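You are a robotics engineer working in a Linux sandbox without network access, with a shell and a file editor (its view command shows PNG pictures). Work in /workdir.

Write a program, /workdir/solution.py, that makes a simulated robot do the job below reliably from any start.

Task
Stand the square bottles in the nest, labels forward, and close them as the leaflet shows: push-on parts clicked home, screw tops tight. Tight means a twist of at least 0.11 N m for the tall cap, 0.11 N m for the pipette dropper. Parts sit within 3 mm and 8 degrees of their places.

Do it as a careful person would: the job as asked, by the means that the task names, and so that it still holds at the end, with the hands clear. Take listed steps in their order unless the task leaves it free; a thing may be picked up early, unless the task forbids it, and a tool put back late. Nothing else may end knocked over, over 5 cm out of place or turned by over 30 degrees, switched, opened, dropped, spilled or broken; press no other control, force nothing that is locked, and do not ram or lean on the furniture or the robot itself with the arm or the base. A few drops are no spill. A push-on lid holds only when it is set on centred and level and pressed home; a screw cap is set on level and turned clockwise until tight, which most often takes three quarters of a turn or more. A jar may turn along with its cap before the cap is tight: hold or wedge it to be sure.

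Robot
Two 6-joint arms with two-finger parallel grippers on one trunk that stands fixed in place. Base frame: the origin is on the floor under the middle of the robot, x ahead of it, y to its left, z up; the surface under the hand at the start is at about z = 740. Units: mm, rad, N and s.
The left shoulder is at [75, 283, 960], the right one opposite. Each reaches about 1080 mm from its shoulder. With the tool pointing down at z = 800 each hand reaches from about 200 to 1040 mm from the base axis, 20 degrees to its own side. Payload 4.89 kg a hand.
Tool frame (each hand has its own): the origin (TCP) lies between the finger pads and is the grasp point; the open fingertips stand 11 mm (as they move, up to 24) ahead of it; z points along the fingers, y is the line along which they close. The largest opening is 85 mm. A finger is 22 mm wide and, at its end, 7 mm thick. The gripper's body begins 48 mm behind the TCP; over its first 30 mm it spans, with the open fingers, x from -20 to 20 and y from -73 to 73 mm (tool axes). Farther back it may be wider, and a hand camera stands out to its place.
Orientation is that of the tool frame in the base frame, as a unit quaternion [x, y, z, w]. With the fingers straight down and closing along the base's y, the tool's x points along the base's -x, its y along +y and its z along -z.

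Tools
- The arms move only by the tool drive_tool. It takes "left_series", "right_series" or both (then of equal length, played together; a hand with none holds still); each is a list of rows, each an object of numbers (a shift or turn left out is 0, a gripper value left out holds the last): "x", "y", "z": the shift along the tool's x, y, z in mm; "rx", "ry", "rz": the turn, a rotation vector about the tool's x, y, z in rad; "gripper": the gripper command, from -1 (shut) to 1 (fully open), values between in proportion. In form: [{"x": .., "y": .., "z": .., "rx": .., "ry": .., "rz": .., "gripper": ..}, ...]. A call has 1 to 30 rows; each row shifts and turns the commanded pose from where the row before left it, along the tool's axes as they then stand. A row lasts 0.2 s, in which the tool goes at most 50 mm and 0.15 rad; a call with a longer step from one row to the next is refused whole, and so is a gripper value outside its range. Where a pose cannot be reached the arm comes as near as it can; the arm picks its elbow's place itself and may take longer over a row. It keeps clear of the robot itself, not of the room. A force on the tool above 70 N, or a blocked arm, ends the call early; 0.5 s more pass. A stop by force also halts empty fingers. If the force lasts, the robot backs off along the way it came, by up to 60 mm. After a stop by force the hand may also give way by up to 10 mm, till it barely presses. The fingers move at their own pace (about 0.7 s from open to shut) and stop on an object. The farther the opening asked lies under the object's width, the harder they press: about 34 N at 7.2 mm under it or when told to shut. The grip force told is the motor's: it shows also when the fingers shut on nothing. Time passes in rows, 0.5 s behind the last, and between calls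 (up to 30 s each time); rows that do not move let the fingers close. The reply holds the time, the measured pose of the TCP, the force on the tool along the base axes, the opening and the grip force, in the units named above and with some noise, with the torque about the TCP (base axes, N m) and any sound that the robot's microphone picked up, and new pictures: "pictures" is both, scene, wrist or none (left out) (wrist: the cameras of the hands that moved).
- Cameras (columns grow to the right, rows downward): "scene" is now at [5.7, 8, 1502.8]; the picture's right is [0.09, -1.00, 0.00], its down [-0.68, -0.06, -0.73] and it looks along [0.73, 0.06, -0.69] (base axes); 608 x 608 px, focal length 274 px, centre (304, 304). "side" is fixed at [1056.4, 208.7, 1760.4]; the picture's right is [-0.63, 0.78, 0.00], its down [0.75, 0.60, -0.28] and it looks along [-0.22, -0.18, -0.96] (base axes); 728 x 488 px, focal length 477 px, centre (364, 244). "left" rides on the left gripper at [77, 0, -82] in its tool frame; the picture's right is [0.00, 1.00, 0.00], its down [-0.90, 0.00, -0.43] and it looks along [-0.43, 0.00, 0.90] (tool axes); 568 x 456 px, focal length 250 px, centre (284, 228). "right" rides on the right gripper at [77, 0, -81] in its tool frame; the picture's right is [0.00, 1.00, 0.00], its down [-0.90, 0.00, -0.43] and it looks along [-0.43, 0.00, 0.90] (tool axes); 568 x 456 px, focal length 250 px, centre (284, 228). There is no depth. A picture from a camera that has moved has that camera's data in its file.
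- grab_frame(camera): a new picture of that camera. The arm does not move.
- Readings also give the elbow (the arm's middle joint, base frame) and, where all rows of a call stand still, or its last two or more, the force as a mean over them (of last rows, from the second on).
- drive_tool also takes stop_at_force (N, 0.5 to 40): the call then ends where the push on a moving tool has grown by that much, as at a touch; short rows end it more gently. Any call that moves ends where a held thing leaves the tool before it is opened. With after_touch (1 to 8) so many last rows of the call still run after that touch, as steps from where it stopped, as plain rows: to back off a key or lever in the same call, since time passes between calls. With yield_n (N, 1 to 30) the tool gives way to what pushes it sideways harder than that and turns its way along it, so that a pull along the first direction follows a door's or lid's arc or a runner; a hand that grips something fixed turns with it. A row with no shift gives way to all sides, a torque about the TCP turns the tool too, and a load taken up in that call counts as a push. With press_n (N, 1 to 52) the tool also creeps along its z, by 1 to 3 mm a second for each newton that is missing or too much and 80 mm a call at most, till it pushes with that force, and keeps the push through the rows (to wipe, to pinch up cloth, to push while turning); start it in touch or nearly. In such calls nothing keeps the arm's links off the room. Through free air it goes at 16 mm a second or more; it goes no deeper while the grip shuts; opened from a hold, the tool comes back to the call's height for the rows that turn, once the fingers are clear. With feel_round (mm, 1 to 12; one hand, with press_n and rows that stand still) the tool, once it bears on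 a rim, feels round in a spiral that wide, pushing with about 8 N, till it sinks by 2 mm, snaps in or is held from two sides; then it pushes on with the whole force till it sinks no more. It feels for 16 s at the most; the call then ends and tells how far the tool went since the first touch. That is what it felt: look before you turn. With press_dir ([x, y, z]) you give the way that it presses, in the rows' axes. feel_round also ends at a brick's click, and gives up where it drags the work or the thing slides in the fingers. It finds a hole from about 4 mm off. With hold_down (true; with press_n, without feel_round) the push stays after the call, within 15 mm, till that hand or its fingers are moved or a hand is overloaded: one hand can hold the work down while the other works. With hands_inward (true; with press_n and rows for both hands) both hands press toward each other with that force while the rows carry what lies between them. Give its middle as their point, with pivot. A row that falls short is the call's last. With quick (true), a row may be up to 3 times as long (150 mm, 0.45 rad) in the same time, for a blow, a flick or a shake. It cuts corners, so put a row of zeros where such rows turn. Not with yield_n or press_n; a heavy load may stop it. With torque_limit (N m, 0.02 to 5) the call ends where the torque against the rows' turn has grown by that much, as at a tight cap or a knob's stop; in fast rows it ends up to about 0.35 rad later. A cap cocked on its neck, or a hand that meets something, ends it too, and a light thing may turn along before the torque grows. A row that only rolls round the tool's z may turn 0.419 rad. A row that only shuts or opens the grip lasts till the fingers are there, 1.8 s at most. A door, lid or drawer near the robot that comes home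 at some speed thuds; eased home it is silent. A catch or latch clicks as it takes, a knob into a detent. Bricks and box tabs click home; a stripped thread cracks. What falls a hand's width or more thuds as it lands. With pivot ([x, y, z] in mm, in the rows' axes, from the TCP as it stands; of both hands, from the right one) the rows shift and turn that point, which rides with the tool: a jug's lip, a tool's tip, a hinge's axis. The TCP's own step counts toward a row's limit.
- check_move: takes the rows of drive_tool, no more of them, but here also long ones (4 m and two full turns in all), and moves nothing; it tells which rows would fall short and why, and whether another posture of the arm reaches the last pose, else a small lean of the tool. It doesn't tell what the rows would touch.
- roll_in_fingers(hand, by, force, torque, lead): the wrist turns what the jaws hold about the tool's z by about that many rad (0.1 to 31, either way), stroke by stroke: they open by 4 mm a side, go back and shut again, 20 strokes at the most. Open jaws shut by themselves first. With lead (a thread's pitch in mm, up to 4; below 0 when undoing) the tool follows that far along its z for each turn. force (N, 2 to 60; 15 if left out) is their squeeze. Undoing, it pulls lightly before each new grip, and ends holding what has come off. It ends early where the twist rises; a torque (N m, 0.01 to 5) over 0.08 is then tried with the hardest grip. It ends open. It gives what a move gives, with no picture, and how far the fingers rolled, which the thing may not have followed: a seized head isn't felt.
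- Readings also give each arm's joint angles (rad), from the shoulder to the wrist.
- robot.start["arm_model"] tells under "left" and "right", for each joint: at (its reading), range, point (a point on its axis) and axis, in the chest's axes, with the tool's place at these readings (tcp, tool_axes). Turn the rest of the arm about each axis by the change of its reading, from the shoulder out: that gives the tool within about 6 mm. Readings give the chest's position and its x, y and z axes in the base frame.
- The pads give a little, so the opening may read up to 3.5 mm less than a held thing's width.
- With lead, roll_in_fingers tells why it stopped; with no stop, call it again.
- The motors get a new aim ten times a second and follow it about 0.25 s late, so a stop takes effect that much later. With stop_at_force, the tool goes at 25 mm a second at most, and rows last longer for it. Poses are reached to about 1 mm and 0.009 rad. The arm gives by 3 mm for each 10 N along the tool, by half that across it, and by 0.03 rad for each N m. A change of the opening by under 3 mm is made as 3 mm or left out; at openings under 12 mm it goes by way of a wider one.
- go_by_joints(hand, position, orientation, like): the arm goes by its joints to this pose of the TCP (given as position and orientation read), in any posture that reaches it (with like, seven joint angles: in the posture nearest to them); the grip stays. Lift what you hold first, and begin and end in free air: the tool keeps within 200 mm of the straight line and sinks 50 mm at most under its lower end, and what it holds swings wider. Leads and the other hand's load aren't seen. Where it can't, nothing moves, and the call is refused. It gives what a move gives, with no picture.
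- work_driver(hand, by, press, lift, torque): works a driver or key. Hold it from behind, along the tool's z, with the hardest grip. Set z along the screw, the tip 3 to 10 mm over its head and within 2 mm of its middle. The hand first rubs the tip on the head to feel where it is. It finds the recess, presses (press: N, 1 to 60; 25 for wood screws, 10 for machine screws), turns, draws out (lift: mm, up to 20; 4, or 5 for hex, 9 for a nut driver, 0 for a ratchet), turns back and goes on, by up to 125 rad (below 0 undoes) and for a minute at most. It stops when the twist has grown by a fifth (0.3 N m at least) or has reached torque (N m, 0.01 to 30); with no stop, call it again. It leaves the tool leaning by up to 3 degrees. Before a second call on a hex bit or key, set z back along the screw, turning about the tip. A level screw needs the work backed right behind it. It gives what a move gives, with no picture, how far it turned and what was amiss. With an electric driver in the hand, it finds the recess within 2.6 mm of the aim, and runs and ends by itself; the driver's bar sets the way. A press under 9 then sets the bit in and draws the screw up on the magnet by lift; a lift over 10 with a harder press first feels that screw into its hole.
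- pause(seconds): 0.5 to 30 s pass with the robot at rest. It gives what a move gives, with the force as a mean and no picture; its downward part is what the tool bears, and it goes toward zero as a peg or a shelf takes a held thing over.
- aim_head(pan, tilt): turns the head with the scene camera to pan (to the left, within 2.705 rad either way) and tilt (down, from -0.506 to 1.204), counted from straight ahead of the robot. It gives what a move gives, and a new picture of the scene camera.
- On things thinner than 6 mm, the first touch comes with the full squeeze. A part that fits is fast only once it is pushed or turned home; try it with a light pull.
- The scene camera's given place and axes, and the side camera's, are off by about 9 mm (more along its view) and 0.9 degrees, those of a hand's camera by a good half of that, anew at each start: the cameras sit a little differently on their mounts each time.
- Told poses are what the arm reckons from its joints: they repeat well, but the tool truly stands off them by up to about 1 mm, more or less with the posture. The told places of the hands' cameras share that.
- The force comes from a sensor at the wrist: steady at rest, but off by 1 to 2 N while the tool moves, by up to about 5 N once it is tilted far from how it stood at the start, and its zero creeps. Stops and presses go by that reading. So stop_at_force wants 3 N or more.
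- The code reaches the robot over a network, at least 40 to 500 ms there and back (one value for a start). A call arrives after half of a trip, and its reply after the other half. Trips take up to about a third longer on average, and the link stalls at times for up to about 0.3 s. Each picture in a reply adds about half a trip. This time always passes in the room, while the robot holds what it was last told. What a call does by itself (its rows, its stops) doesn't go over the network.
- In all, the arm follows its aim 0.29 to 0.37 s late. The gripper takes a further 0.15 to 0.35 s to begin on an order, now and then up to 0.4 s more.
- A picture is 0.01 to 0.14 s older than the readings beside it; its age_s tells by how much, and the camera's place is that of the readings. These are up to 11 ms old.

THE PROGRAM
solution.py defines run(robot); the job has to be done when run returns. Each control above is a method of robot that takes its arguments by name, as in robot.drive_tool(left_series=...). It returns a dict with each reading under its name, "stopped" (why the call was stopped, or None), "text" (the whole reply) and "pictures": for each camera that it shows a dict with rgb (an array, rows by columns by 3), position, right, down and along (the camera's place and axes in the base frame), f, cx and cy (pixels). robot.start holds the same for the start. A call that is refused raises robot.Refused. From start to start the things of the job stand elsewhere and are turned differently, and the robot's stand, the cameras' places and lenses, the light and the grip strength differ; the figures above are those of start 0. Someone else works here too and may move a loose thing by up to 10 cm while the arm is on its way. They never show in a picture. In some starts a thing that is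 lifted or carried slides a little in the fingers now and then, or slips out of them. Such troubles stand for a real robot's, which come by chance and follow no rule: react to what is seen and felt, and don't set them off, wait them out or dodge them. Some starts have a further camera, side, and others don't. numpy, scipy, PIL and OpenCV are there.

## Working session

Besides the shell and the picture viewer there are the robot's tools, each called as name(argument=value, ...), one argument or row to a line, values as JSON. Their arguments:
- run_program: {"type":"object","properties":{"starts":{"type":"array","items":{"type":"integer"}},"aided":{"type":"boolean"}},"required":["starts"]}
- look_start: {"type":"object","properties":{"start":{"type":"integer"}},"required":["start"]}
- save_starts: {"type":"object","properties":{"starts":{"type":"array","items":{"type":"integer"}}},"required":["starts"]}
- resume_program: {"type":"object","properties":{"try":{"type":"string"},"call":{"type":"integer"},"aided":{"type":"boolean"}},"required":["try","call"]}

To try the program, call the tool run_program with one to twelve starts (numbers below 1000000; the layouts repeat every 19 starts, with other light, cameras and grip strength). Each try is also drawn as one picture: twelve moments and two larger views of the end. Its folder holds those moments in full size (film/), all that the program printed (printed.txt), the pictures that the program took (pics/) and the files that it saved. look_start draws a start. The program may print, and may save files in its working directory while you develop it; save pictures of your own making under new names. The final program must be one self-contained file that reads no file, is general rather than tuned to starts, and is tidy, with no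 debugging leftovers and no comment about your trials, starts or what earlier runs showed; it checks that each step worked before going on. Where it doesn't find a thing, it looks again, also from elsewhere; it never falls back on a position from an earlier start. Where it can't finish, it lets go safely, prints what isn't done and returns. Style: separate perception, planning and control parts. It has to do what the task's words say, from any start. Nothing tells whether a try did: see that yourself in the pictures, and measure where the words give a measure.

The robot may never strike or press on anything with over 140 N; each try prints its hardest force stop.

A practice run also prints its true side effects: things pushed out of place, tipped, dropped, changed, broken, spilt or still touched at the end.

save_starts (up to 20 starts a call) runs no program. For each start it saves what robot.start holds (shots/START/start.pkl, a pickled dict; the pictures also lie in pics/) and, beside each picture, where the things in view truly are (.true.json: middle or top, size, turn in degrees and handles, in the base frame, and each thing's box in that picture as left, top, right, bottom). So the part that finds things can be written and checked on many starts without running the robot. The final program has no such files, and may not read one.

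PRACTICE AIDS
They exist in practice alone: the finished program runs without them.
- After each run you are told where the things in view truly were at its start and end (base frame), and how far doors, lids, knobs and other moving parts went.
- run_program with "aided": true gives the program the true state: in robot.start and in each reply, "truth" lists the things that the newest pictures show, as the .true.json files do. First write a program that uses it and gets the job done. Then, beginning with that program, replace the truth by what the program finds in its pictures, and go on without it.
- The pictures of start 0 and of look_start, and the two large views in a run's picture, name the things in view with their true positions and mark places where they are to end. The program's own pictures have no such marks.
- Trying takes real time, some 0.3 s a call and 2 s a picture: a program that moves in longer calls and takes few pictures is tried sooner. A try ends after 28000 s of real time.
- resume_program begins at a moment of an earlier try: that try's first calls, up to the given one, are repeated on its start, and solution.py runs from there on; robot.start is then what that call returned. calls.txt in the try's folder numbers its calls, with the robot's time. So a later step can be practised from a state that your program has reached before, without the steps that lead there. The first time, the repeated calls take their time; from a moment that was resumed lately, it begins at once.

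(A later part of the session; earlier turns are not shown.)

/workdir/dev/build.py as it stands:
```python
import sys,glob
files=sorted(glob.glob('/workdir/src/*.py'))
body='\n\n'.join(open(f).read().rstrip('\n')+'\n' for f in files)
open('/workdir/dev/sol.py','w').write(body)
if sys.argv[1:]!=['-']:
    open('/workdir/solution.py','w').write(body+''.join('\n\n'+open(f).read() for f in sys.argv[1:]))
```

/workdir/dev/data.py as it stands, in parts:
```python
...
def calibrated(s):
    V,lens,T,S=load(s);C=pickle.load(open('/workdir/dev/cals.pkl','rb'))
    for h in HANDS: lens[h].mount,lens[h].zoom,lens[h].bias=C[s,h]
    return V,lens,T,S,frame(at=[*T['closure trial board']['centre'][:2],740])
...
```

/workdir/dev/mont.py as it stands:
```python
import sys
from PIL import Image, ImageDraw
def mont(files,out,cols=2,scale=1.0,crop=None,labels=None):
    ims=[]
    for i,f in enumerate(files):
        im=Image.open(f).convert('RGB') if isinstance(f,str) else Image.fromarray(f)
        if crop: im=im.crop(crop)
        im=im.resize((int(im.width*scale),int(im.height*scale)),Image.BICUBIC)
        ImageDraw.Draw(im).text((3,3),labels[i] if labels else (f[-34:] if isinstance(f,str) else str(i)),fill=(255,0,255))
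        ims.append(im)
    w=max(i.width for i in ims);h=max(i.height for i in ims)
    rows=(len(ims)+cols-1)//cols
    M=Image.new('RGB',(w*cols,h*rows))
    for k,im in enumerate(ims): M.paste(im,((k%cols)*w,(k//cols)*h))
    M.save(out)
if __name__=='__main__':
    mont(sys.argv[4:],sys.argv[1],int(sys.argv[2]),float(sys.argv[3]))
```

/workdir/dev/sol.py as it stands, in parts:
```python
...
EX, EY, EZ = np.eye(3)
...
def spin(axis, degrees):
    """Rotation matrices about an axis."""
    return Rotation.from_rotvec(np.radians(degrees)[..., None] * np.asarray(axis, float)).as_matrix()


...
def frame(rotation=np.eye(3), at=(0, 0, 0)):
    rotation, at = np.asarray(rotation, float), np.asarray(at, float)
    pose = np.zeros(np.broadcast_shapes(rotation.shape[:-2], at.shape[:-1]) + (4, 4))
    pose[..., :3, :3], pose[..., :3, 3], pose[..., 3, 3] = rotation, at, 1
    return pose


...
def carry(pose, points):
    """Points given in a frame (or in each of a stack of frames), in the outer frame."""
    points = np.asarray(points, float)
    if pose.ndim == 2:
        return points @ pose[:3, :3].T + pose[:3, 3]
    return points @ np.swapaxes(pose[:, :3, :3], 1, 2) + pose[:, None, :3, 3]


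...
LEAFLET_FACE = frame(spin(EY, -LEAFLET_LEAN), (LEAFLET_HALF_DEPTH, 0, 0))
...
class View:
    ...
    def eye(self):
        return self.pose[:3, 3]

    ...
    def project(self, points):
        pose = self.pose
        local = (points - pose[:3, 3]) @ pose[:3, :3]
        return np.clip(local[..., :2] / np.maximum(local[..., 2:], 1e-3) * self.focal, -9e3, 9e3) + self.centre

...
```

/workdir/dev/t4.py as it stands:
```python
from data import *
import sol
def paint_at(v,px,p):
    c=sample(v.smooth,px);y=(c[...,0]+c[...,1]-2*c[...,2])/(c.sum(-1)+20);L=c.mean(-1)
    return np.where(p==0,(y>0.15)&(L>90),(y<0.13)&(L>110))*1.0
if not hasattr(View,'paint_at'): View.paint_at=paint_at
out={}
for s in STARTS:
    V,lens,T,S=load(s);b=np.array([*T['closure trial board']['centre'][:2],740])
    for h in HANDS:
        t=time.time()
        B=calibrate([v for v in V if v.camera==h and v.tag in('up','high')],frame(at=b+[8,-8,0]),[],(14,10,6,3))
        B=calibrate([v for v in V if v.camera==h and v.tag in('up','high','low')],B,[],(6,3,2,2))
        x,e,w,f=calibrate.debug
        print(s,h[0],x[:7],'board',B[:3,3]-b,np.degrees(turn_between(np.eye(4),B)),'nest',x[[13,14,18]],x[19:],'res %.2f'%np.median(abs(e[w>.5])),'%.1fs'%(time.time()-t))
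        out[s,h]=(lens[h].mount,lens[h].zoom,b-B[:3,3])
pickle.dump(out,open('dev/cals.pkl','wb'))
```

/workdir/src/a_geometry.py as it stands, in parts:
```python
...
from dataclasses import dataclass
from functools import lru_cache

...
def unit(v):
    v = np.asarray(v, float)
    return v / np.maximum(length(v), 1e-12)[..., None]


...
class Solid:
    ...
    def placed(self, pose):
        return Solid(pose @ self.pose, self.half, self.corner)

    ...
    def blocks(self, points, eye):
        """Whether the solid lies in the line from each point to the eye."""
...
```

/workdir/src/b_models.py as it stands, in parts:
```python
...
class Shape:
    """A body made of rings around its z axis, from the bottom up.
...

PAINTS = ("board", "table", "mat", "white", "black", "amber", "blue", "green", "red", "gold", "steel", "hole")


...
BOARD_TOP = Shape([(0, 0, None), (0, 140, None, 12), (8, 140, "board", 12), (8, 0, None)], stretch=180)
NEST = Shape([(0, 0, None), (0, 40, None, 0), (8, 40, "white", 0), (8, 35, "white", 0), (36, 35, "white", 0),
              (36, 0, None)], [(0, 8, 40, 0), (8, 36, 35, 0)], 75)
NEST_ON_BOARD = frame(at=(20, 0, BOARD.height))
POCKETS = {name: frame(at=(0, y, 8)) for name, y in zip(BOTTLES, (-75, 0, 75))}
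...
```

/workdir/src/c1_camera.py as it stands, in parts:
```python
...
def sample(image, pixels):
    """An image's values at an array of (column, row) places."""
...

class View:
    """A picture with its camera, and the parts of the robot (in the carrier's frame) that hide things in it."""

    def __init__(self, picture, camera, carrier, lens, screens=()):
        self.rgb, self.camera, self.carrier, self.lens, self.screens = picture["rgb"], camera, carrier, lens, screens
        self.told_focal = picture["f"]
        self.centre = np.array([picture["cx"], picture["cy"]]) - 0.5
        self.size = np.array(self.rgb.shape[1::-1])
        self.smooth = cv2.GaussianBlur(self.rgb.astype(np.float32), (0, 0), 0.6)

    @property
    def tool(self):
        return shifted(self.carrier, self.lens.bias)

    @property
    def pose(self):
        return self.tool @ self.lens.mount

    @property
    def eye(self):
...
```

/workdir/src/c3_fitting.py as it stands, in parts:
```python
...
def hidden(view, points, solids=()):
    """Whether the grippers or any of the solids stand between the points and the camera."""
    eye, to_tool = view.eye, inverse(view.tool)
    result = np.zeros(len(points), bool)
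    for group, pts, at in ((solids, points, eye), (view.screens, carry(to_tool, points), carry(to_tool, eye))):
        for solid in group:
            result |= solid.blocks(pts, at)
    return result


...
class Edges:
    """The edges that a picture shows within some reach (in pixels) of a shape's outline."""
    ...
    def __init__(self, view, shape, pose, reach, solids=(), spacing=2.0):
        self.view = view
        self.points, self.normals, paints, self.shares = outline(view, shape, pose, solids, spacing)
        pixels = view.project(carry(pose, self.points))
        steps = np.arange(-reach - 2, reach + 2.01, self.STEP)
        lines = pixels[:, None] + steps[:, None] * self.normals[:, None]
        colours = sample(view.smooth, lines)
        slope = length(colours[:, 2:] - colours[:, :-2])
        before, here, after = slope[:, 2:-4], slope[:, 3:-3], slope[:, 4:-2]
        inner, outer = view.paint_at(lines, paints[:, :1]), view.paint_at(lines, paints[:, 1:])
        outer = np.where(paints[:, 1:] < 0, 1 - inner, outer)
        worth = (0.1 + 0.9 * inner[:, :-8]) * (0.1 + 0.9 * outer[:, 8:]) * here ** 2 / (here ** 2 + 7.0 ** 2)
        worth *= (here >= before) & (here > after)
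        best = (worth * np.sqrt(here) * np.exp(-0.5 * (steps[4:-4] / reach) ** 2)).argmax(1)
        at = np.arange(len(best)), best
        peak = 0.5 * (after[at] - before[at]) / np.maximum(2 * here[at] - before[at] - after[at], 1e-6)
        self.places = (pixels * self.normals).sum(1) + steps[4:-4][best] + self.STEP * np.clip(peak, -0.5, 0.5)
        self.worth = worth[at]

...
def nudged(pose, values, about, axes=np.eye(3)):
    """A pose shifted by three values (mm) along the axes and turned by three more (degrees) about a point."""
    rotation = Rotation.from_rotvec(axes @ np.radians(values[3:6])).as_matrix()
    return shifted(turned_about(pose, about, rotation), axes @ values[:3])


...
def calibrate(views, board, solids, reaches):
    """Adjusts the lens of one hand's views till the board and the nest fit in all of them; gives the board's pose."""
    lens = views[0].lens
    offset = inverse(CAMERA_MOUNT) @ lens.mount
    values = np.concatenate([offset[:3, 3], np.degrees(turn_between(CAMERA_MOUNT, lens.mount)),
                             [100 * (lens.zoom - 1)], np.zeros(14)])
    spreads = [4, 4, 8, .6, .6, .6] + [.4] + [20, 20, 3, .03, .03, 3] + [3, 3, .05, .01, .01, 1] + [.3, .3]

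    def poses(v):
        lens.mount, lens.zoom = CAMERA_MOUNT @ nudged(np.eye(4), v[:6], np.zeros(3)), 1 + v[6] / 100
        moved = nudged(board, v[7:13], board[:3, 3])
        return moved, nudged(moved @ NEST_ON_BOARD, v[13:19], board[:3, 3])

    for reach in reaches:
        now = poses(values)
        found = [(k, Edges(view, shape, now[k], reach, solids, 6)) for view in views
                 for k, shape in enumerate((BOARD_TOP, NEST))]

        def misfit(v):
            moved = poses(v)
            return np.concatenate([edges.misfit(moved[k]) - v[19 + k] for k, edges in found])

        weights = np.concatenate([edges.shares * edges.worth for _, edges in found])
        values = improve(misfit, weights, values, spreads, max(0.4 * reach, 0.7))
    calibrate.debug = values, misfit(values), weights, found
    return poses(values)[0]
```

View /workdir/pics/m1.png

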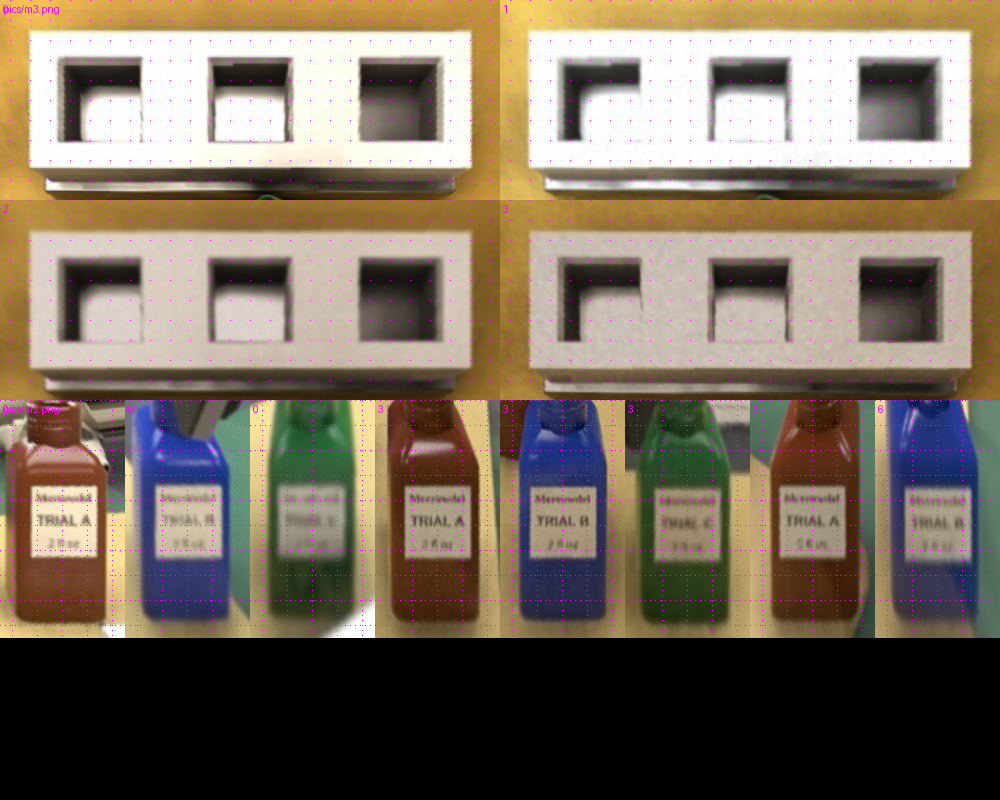

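```bash
cd /workdir && python3 - <<'EOF'
import re
p='src/b_models.py';s=open(p).read()
s=s.replace('''PAINTS = ("board", "table", "mat", "white", "black", "amber", "blue", "green", "red", "gold", "steel", "hole")
''','''# Clusters of each paint's looks: share, then mean and spread of lightness, of redness and of yellowness.
COLOURS = {
    "board": [(.76, 295, 8, 4, 1, 26, 2), (.15, 268, 20, 5, 1.2, 28, 2.5), (.09, 301, 7, 3, 1.2, 23, 2)],
    "table": [(.92, 233, 11, -1, 1, -3, 2), (.06, 236, 10, 2, 1.2, 1, 2), (.02, 202, 13, 0, 1.2, -1, 2.7)],
    "mat": [(.89, 236, 9, -11, 1.3, 3, 2), (.07, 244, 8, -8, 1.3, 5, 2.1), (.03, 213, 19, -9, 1.6, 4, 2)],
    "white": [(.56, 313, 11, 0, 1, 2, 2.2), (.33, 284, 23, 1, 1, 5, 2.5), (.11, 270, 25, 3, 1.1, 12, 3.8)],
    "black": [(.63, 192, 28, 0.5, 1, 1, 2), (.21, 150, 50, 2, 1.3, 8, 5.2), (.15, 144, 20, 5, 1.4, 24, 5.1)],
    "amber": [(.64, 184, 17, 21, 2.1, 49, 4.2), (.18, 212, 33, 14, 3.5, 31, 8.7), (.18, 193, 12, 26, 1.5, 56, 3.2)],
    "blue": [(.46, 205, 25, -9, 1.7, -71, 5.7), (.28, 216, 19, -5, 1.3, -54, 5.7), (.25, 214, 34, -2, 1.3, -36, 7.6)],
    "green": [(.54, 194, 16, -21, 5.1, 19, 3.9), (.4, 179, 14, -14, 3.1, 30, 2.8), (.06, 239, 20, -11, 3, 9, 2.9)],
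    "red": [(.4, 209, 26, 38, 4.1, 47, 3.9), (.3, 244, 11, 34, 2.3, 38, 2.9), (.3, 257, 14, 27, 3.9, 32, 3.7)],
    "gold": [(.42, 230, 39, 11, 1.7, 54, 5.2), (.31, 249, 55, 4, 2.5, 29, 13.6), (.27, 211, 23, 15, 1.9, 67, 5.6)],
    "steel": [(.43, 243, 42, 1, 1.2, 6, 3.8), (.34, 303, 17, 0, 1, 1, 2.1), (.23, 245, 22, 4, 1.3, 21, 6.2)],
}
PAINTS = tuple(COLOURS)
GROUND_COLOURS = np.array([(218, 194, 130), (88, 91, 95), (82, 119, 96)], np.float32)
''')
s=s.replace('''NEST = Shape([(0, 0, None), (0, 40, None, 0), (8, 40, "white", 0), (8, 35, "white", 0), (36, 35, "white", 0),
              (36, 0, None)], [(0, 8, 40, 0), (8, 36, 35, 0)], 75)
''','''NEST_FOOT = Shape([(0, 0, None), (0, 40, None, 0), (8, 40, "white", 0), (8, 0, None)], [(0, 8, 40, 0)], 75)
NEST = Shape([(8, 0, None), (8, 34, None, 0), (10, 34, "white", 0), (36, 34, "white", 0), (36, 0, None)],
             [(8, 36, 34, 0)], 76)
''')
open(p,'w').write(s)

p='src/c1_camera.py';s=open(p).read()
s=s.replace('''class View:
''','''def paint_likelihoods(rgb):
    """How well each paint explains each of a list of colours."""
    red, green, blue = rgb.T
    total = red + green + blue + 30
    looks = 100 * np.stack([np.log(total / 30), (red - green) / total, (red + green - 2 * blue) / total], 1)
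    result = 0
    for clusters in np.swapaxes(np.array(list(COLOURS.values()), np.float32), 0, 1):
        share, mean, spread = clusters[:, 0], clusters[:, 1::2], clusters[:, 2::2]
        squares = looks ** 2 @ spread.T ** -2 - 2 * looks @ (mean / spread ** 2).T + ((mean / spread) ** 2).sum(1)
        result = result + share / spread.prod(1) / np.square(np.square(np.square(1 + squares / 13)))
    return result


def balanced(image):
    """An image with exposure and colour cast set so that board, table and mat have their usual colours."""
    colours, gains = image[::9, ::9].reshape(-1, 3), np.ones(3, np.float32)
    for _ in range(3):
        chances = paint_likelihoods(colours / gains)[:, :len(GROUND_COLOURS)]
        ground = chances.max(1) > 2e-6
        gains = np.median(np.vstack([colours[ground] / GROUND_COLOURS[chances[ground].argmax(1)],
                                     np.ones((40, 3), np.float32)]), 0)
    return image / gains


def paint_evidence(image):
    """For each pixel and paint, from 0 to 255: does the paint explain it better than the background near it does?"""
    chances = paint_likelihoods(balanced(image).reshape(-1, 3)).reshape(image.shape[:2] + (-1,))
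    coarse = chances[2::4, 2::4]
    shares = cv2.GaussianBlur(coarse[..., :4] / (coarse.sum(-1, keepdims=True) + 1e-7), (0, 0), 8)
    background = np.einsum("ijk,ijk->ij", chances[..., :4], cv2.resize(shares, image.shape[1::-1]))
    background += chances @ np.full(len(PAINTS), 0.06, np.float32) + 1e-6
    return (255 * chances / (chances + background[..., None])).astype(np.uint8)


class View:
''')
s=s.replace('''    @property
    def tool(self):''','''    @cached_property
    def evidence(self):
        return np.ascontiguousarray(np.moveaxis(paint_evidence(self.smooth), 2, 0))

    def paint_at(self, pixels, paints):
        """The evidence, from 0 to 1, for the paints (given by their numbers) at the pixels."""
        result = np.zeros(pixels.shape[:-1])
        for paint in set(np.ravel(paints)) - {-1}:
            chosen = np.broadcast_to(np.equal(paints, paint), result.shape)
            result[chosen] = sample(self.evidence[paint], pixels[chosen]) / 255
        return result

    @property
    def tool(self):''')
open(p,'w').write(s)
p='src/a_geometry.py';s=open(p).read()
s=s.replace('from functools import lru_cache','from functools import cached_property, lru_cache')
open(p,'w').write(s)

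p='src/c3_fitting.py';s=open(p).read()
s=s.replace('''        for solid in group:
            result |= solid.blocks(pts, at)
''','''        ways = unit(pts - at)
        for solid in group:
            to_solid, size = solid.pose[:3, 3] - at, sum(h * h for h in solid.half)
            near = np.flatnonzero(((ways @ to_solid) ** 2 > to_solid @ to_solid - size) & ~result)
            if len(near):
                result[near] = solid.blocks(pts[near], at)
''')
s=s.replace('''        outer = np.where(paints[:, 1:] < 0, 1 - inner, outer)
''','''        inner, outer = np.minimum(1.7 * inner, 1), np.minimum(1.7 * outer, 1)
        outer = np.where(paints[:, 1:] < 0, 1 - inner, outer)
''')
s=s.replace('''        return moved, nudged(moved @ NEST_ON_BOARD, v[13:19], board[:3, 3])
''','''        nest = nudged(moved @ NEST_ON_BOARD, v[13:19], board[:3, 3])
        return moved, nest, nest
''').replace('''        found = [(k, Edges(view, shape, now[k], reach, solids, 6)) for view in views
                 for k, shape in enumerate((BOARD_TOP, NEST))]
''','''        with_nest = [*solids, NEST.solids[0].placed(now[1])]
        found = [(k, Edges(view, shape, now[k], reach, solids if shape is NEST else with_nest, 6)) for view in views
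                 for k, shape in enumerate((BOARD_TOP, NEST, NEST_FOOT))]
''').replace('np.zeros(14)','np.zeros(15)').replace('[.3, .3]','[.3, .3, .3]')
open(p,'w').write(s)
EOF
python3 dev/build.py - && cp dev/cals.pkl dev/cals_old.pkl && python3 dev/t4.py | sed 's/  */ /g' | cut -c1-175
```

```text
0 l [ 3.03 -2.9 12.46 0.19 -0.59 -0.18 0.13] board [-0.1 -0.34 -0.17] [-0.01 -0. -0. ] nest [ 0.15 0.12 -0.06] [-0.13 0.35 -0.16] res 0.14 0.9s
0 r [-1.73 3.6 6.89 0.21 -0.14 0.47 -0.32] board [ 0.01 -0.25 0.09] [ 0.03 0. -0.02] nest [0.02 0.23 0.04] [ 0.07 0.48 -0.06] res 0.13 0.9s
1 l [ 3.86 0.15 -7.56 0.42 -0.01 -0.18 -0.09] board [-0.33 -0.55 -0.37] [-0.04 -0. -0.05] nest [ 0.18 -0.01 -0.07] [-0.03 0.32 -0.16] res 0.12 0.8s
1 r [ 4.58 0.6 7.3 0.56 -0.24 -0.06 -0.12] board [-1.25 -0.3 -1.71] [-0.02 0.05 -0.02] nest [0.24 0.05 0.02] [0.04 0.41 0.14] res 0.15 0.9s
3 l [ 3.89 3.28 10.03 0.02 0.41 0.13 -0. ] board [-0.41 -0.12 0.06] [-0.02 0.01 -0. ] nest [ 0.09 0.04 -0.09] [ 0.13 0.33 -0.22] res 0.14 0.9s
3 r [-0.62 -2.8 -3.41 -0.29 -0.33 -0.16 -0.08] board [ 0.41 -1.28 -0.44] [-0. 0. -0.09] nest [0.04 0.13 0.06] [-0.1 0.28 -0.36] res 0.13 0.8s
5 l [-0.96 1.34 -4.36 0.01 0.16 0.34 0.08] board [ 0.07 -0.37 -0.33] [-0.04 -0.02 0. ] nest [ 0.03 0.04 -0.07] [-0.06 0.39 -0.38] res 0.13 0.9s
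5 r [ 1.18 -0.85 5.26 0.29 -0.5 0.25 -0.11] board [-0.27 -0.19 -2.24] [-0. 0.01 -0. ] nest [0.05 0.09 0.07] [-0.07 0.34 0.18] res 0.12 0.8s
6 l [-0.44 5.07 -2.51 0.21 0.18 -0.27 0.18] board [-0.16 -0.87 -0.9 ] [-0.04 0. -0.04] nest [ 0.11 -0.14 -0.03] [-0.07 0.35 -0.33] res 0.12 0.9s
6 r [ 2.22 5.02 -8.26 0.29 -0.08 -0.62 -0.16] board [-0.19 -0.56 -0.35] [ 0. 0.01 -0.02] nest [ 0.04 0.11 -0.02] [-0.11 0.35 0.12] res 0.13 0.9s
7 l [ 5.33 0.74 1.68 0.47 -0.04 -0.22 -0.04] board [-0.18 -0.2 0.05] [-0.01 -0. -0.01] nest [ 0.04 0.12 -0.01] [-0.07 0.29 0.02] res 0.10 0.9s
7 r [-6.38 0.22 2.33 0.4 0.25 -0.24 -0.14] board [-0.36 -1.06 -1.21] [-0.01 0. -0.02] nest [0.1 0.27 0.01] [-0.06 0.31 -0.12] res 0.13 0.9s
9 l [ 1.41 -1.22 -10.45 0.18 0.12 0.28 0.02] board [-0.26 -0.31 -0.56] [-0.01 -0. 0.03] nest [ 0.16 -0.08 0.01] [-0.12 0.23 -0.22] res 0.14 0.9s
9 r [-2.95 -5.27 9.1 0.51 -0.28 -0.44 0.04] board [-0.41 -0.56 -0.8 ] [-0.02 0.01 -0.05] nest [ 0.08 0.22 -0.04] [-0.2 0.31 0.16] res 0.16 0.9s
10 l [ 2.93 0.23 -0.54 0.03 -0.31 0.1 0.08] board [ 0.14 0.35 -0.95] [-0.01 0. 0.01] nest [-0.01 -0.13 -0.05] [-0.08 0.3 -0.13] res 0.13 0.9s
10 r [ 4.63 -6.9 -3.63 -0.03 0.31 0.47 -0.07] board [-0. 0.32 0.35] [ 0.01 -0.01 0.02] nest [ 0.18 0.16 -0.01] [ 0.11 0.57 -0.2 ] res 0.12 0.9s
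13 l [-0.54 -6.17 -4.29 0.19 0.03 -0.16 0.15] board [ 0.86 -1.03 0.01] [-0.08 -0.02 -0.01] nest [-0.06 -0.02 -0.09] [ 0. 0.43 -0.08] res 0.13 0.9s
13 r [ 0.38 -3.25 5.08 -0.04 -0.22 -0.14 -0.07] board [-0.08 -1.04 0. ] [-0.02 0.01 -0.08] nest [0.07 0.19 0.01] [-0.15 0.27 -0.32] res 0.16 0.9s
14 l [-8.96 1.37 -3.51 -0.05 0.56 0.24 0.21] board [ 0.23 -0.27 -1.22] [ 0.01 -0.01 -0.04] nest [-0.03 -0.29 0. ] [-0.11 0.35 -0.21] res 0.13 0.9s
14 r [ 0.7 -2.03 -2.79 -0.16 0.11 -0.12 0.26] board [ 0.48 -0.36 -0.15] [ 0.01 -0.02 -0.05] nest [-0. -0.01 0.02] [-0.16 0.29 -0.02] res 0.15 0.8s
15 l [ 3.3 -0.95 0.61 -0.12 -0.33 -0.51 0.16] board [-0.38 -0.43 -0.42] [-0.01 0.02 -0.06] nest [0.01 0.18 0.01] [0.13 0.41 0.14] res 0.09 0.8s
15 r [-1.52 -1.28 -0.63 -0.15 0.2 -0.35 -0.05] board [ 0.25 -0.35 -0.15] [ 0. -0.01 0.01] nest [ 0.07 0.21 -0.02] [-0.1 0.31 0.16] res 0.13 0.8s
```

```bash
cd /workdir && cat > dev/lf.py <<'EOF'
from data import *
from mont import mont
ims=[];lab=[]
for s in (3,7,15):
    V,lens,T,S,B=calibrated(s);lf=T['closure trial leaflet'];print(lf, list(S['pictures']))
    F=frame(spin(EZ,lf['yaw']-90),[*lf['centre'][:2],740])@LEAFLET_FACE
    for v in [v for v in V if v.tag=='high'][:3]:
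        im=v.rgb.copy()
        if s==3:
            for p in v.project(carry(F,[(0,y,z) for y in(-210,210) for z in (0,322)])): cv2.circle(im,tuple(p.round().astype(int)),3,(255,0,255))
        ims.append(im);lab.append(f'{s} {v.camera} {v.eye.round()}')
mont(ims,'pics/m1.png',3,.8,labels=lab)
EOF
rm -f pics/m1.png; python3 dev/lf.py
```

```text
{'name': 'closure trial leaflet', 'centre': [499.0, -4.0, 873.0], 'size': [420.0, 193.0, 265.0], 'yaw': 90.0, 'tilt': 0, 'foot_top_z': [740.0, 1005.0]} ['scene', 'right', 'left', 'side']
{'name': 'closure trial leaflet', 'centre': [812.0, 241.0, 835.0], 'size': [420.0, 193.0, 265.0], 'yaw': 170.0, 'tilt': 91, 'foot_top_z': [737.0, 933.0]} ['scene', 'right', 'left', 'side']
{'name': 'closure trial leaflet', 'centre': [797.0, 211.0, 820.0], 'size': [420.0, 193.0, 265.0], 'yaw': -174.0, 'tilt': 97, 'foot_top_z': [708.0, 932.0]} ['scene', 'right', 'left', 'side']
```

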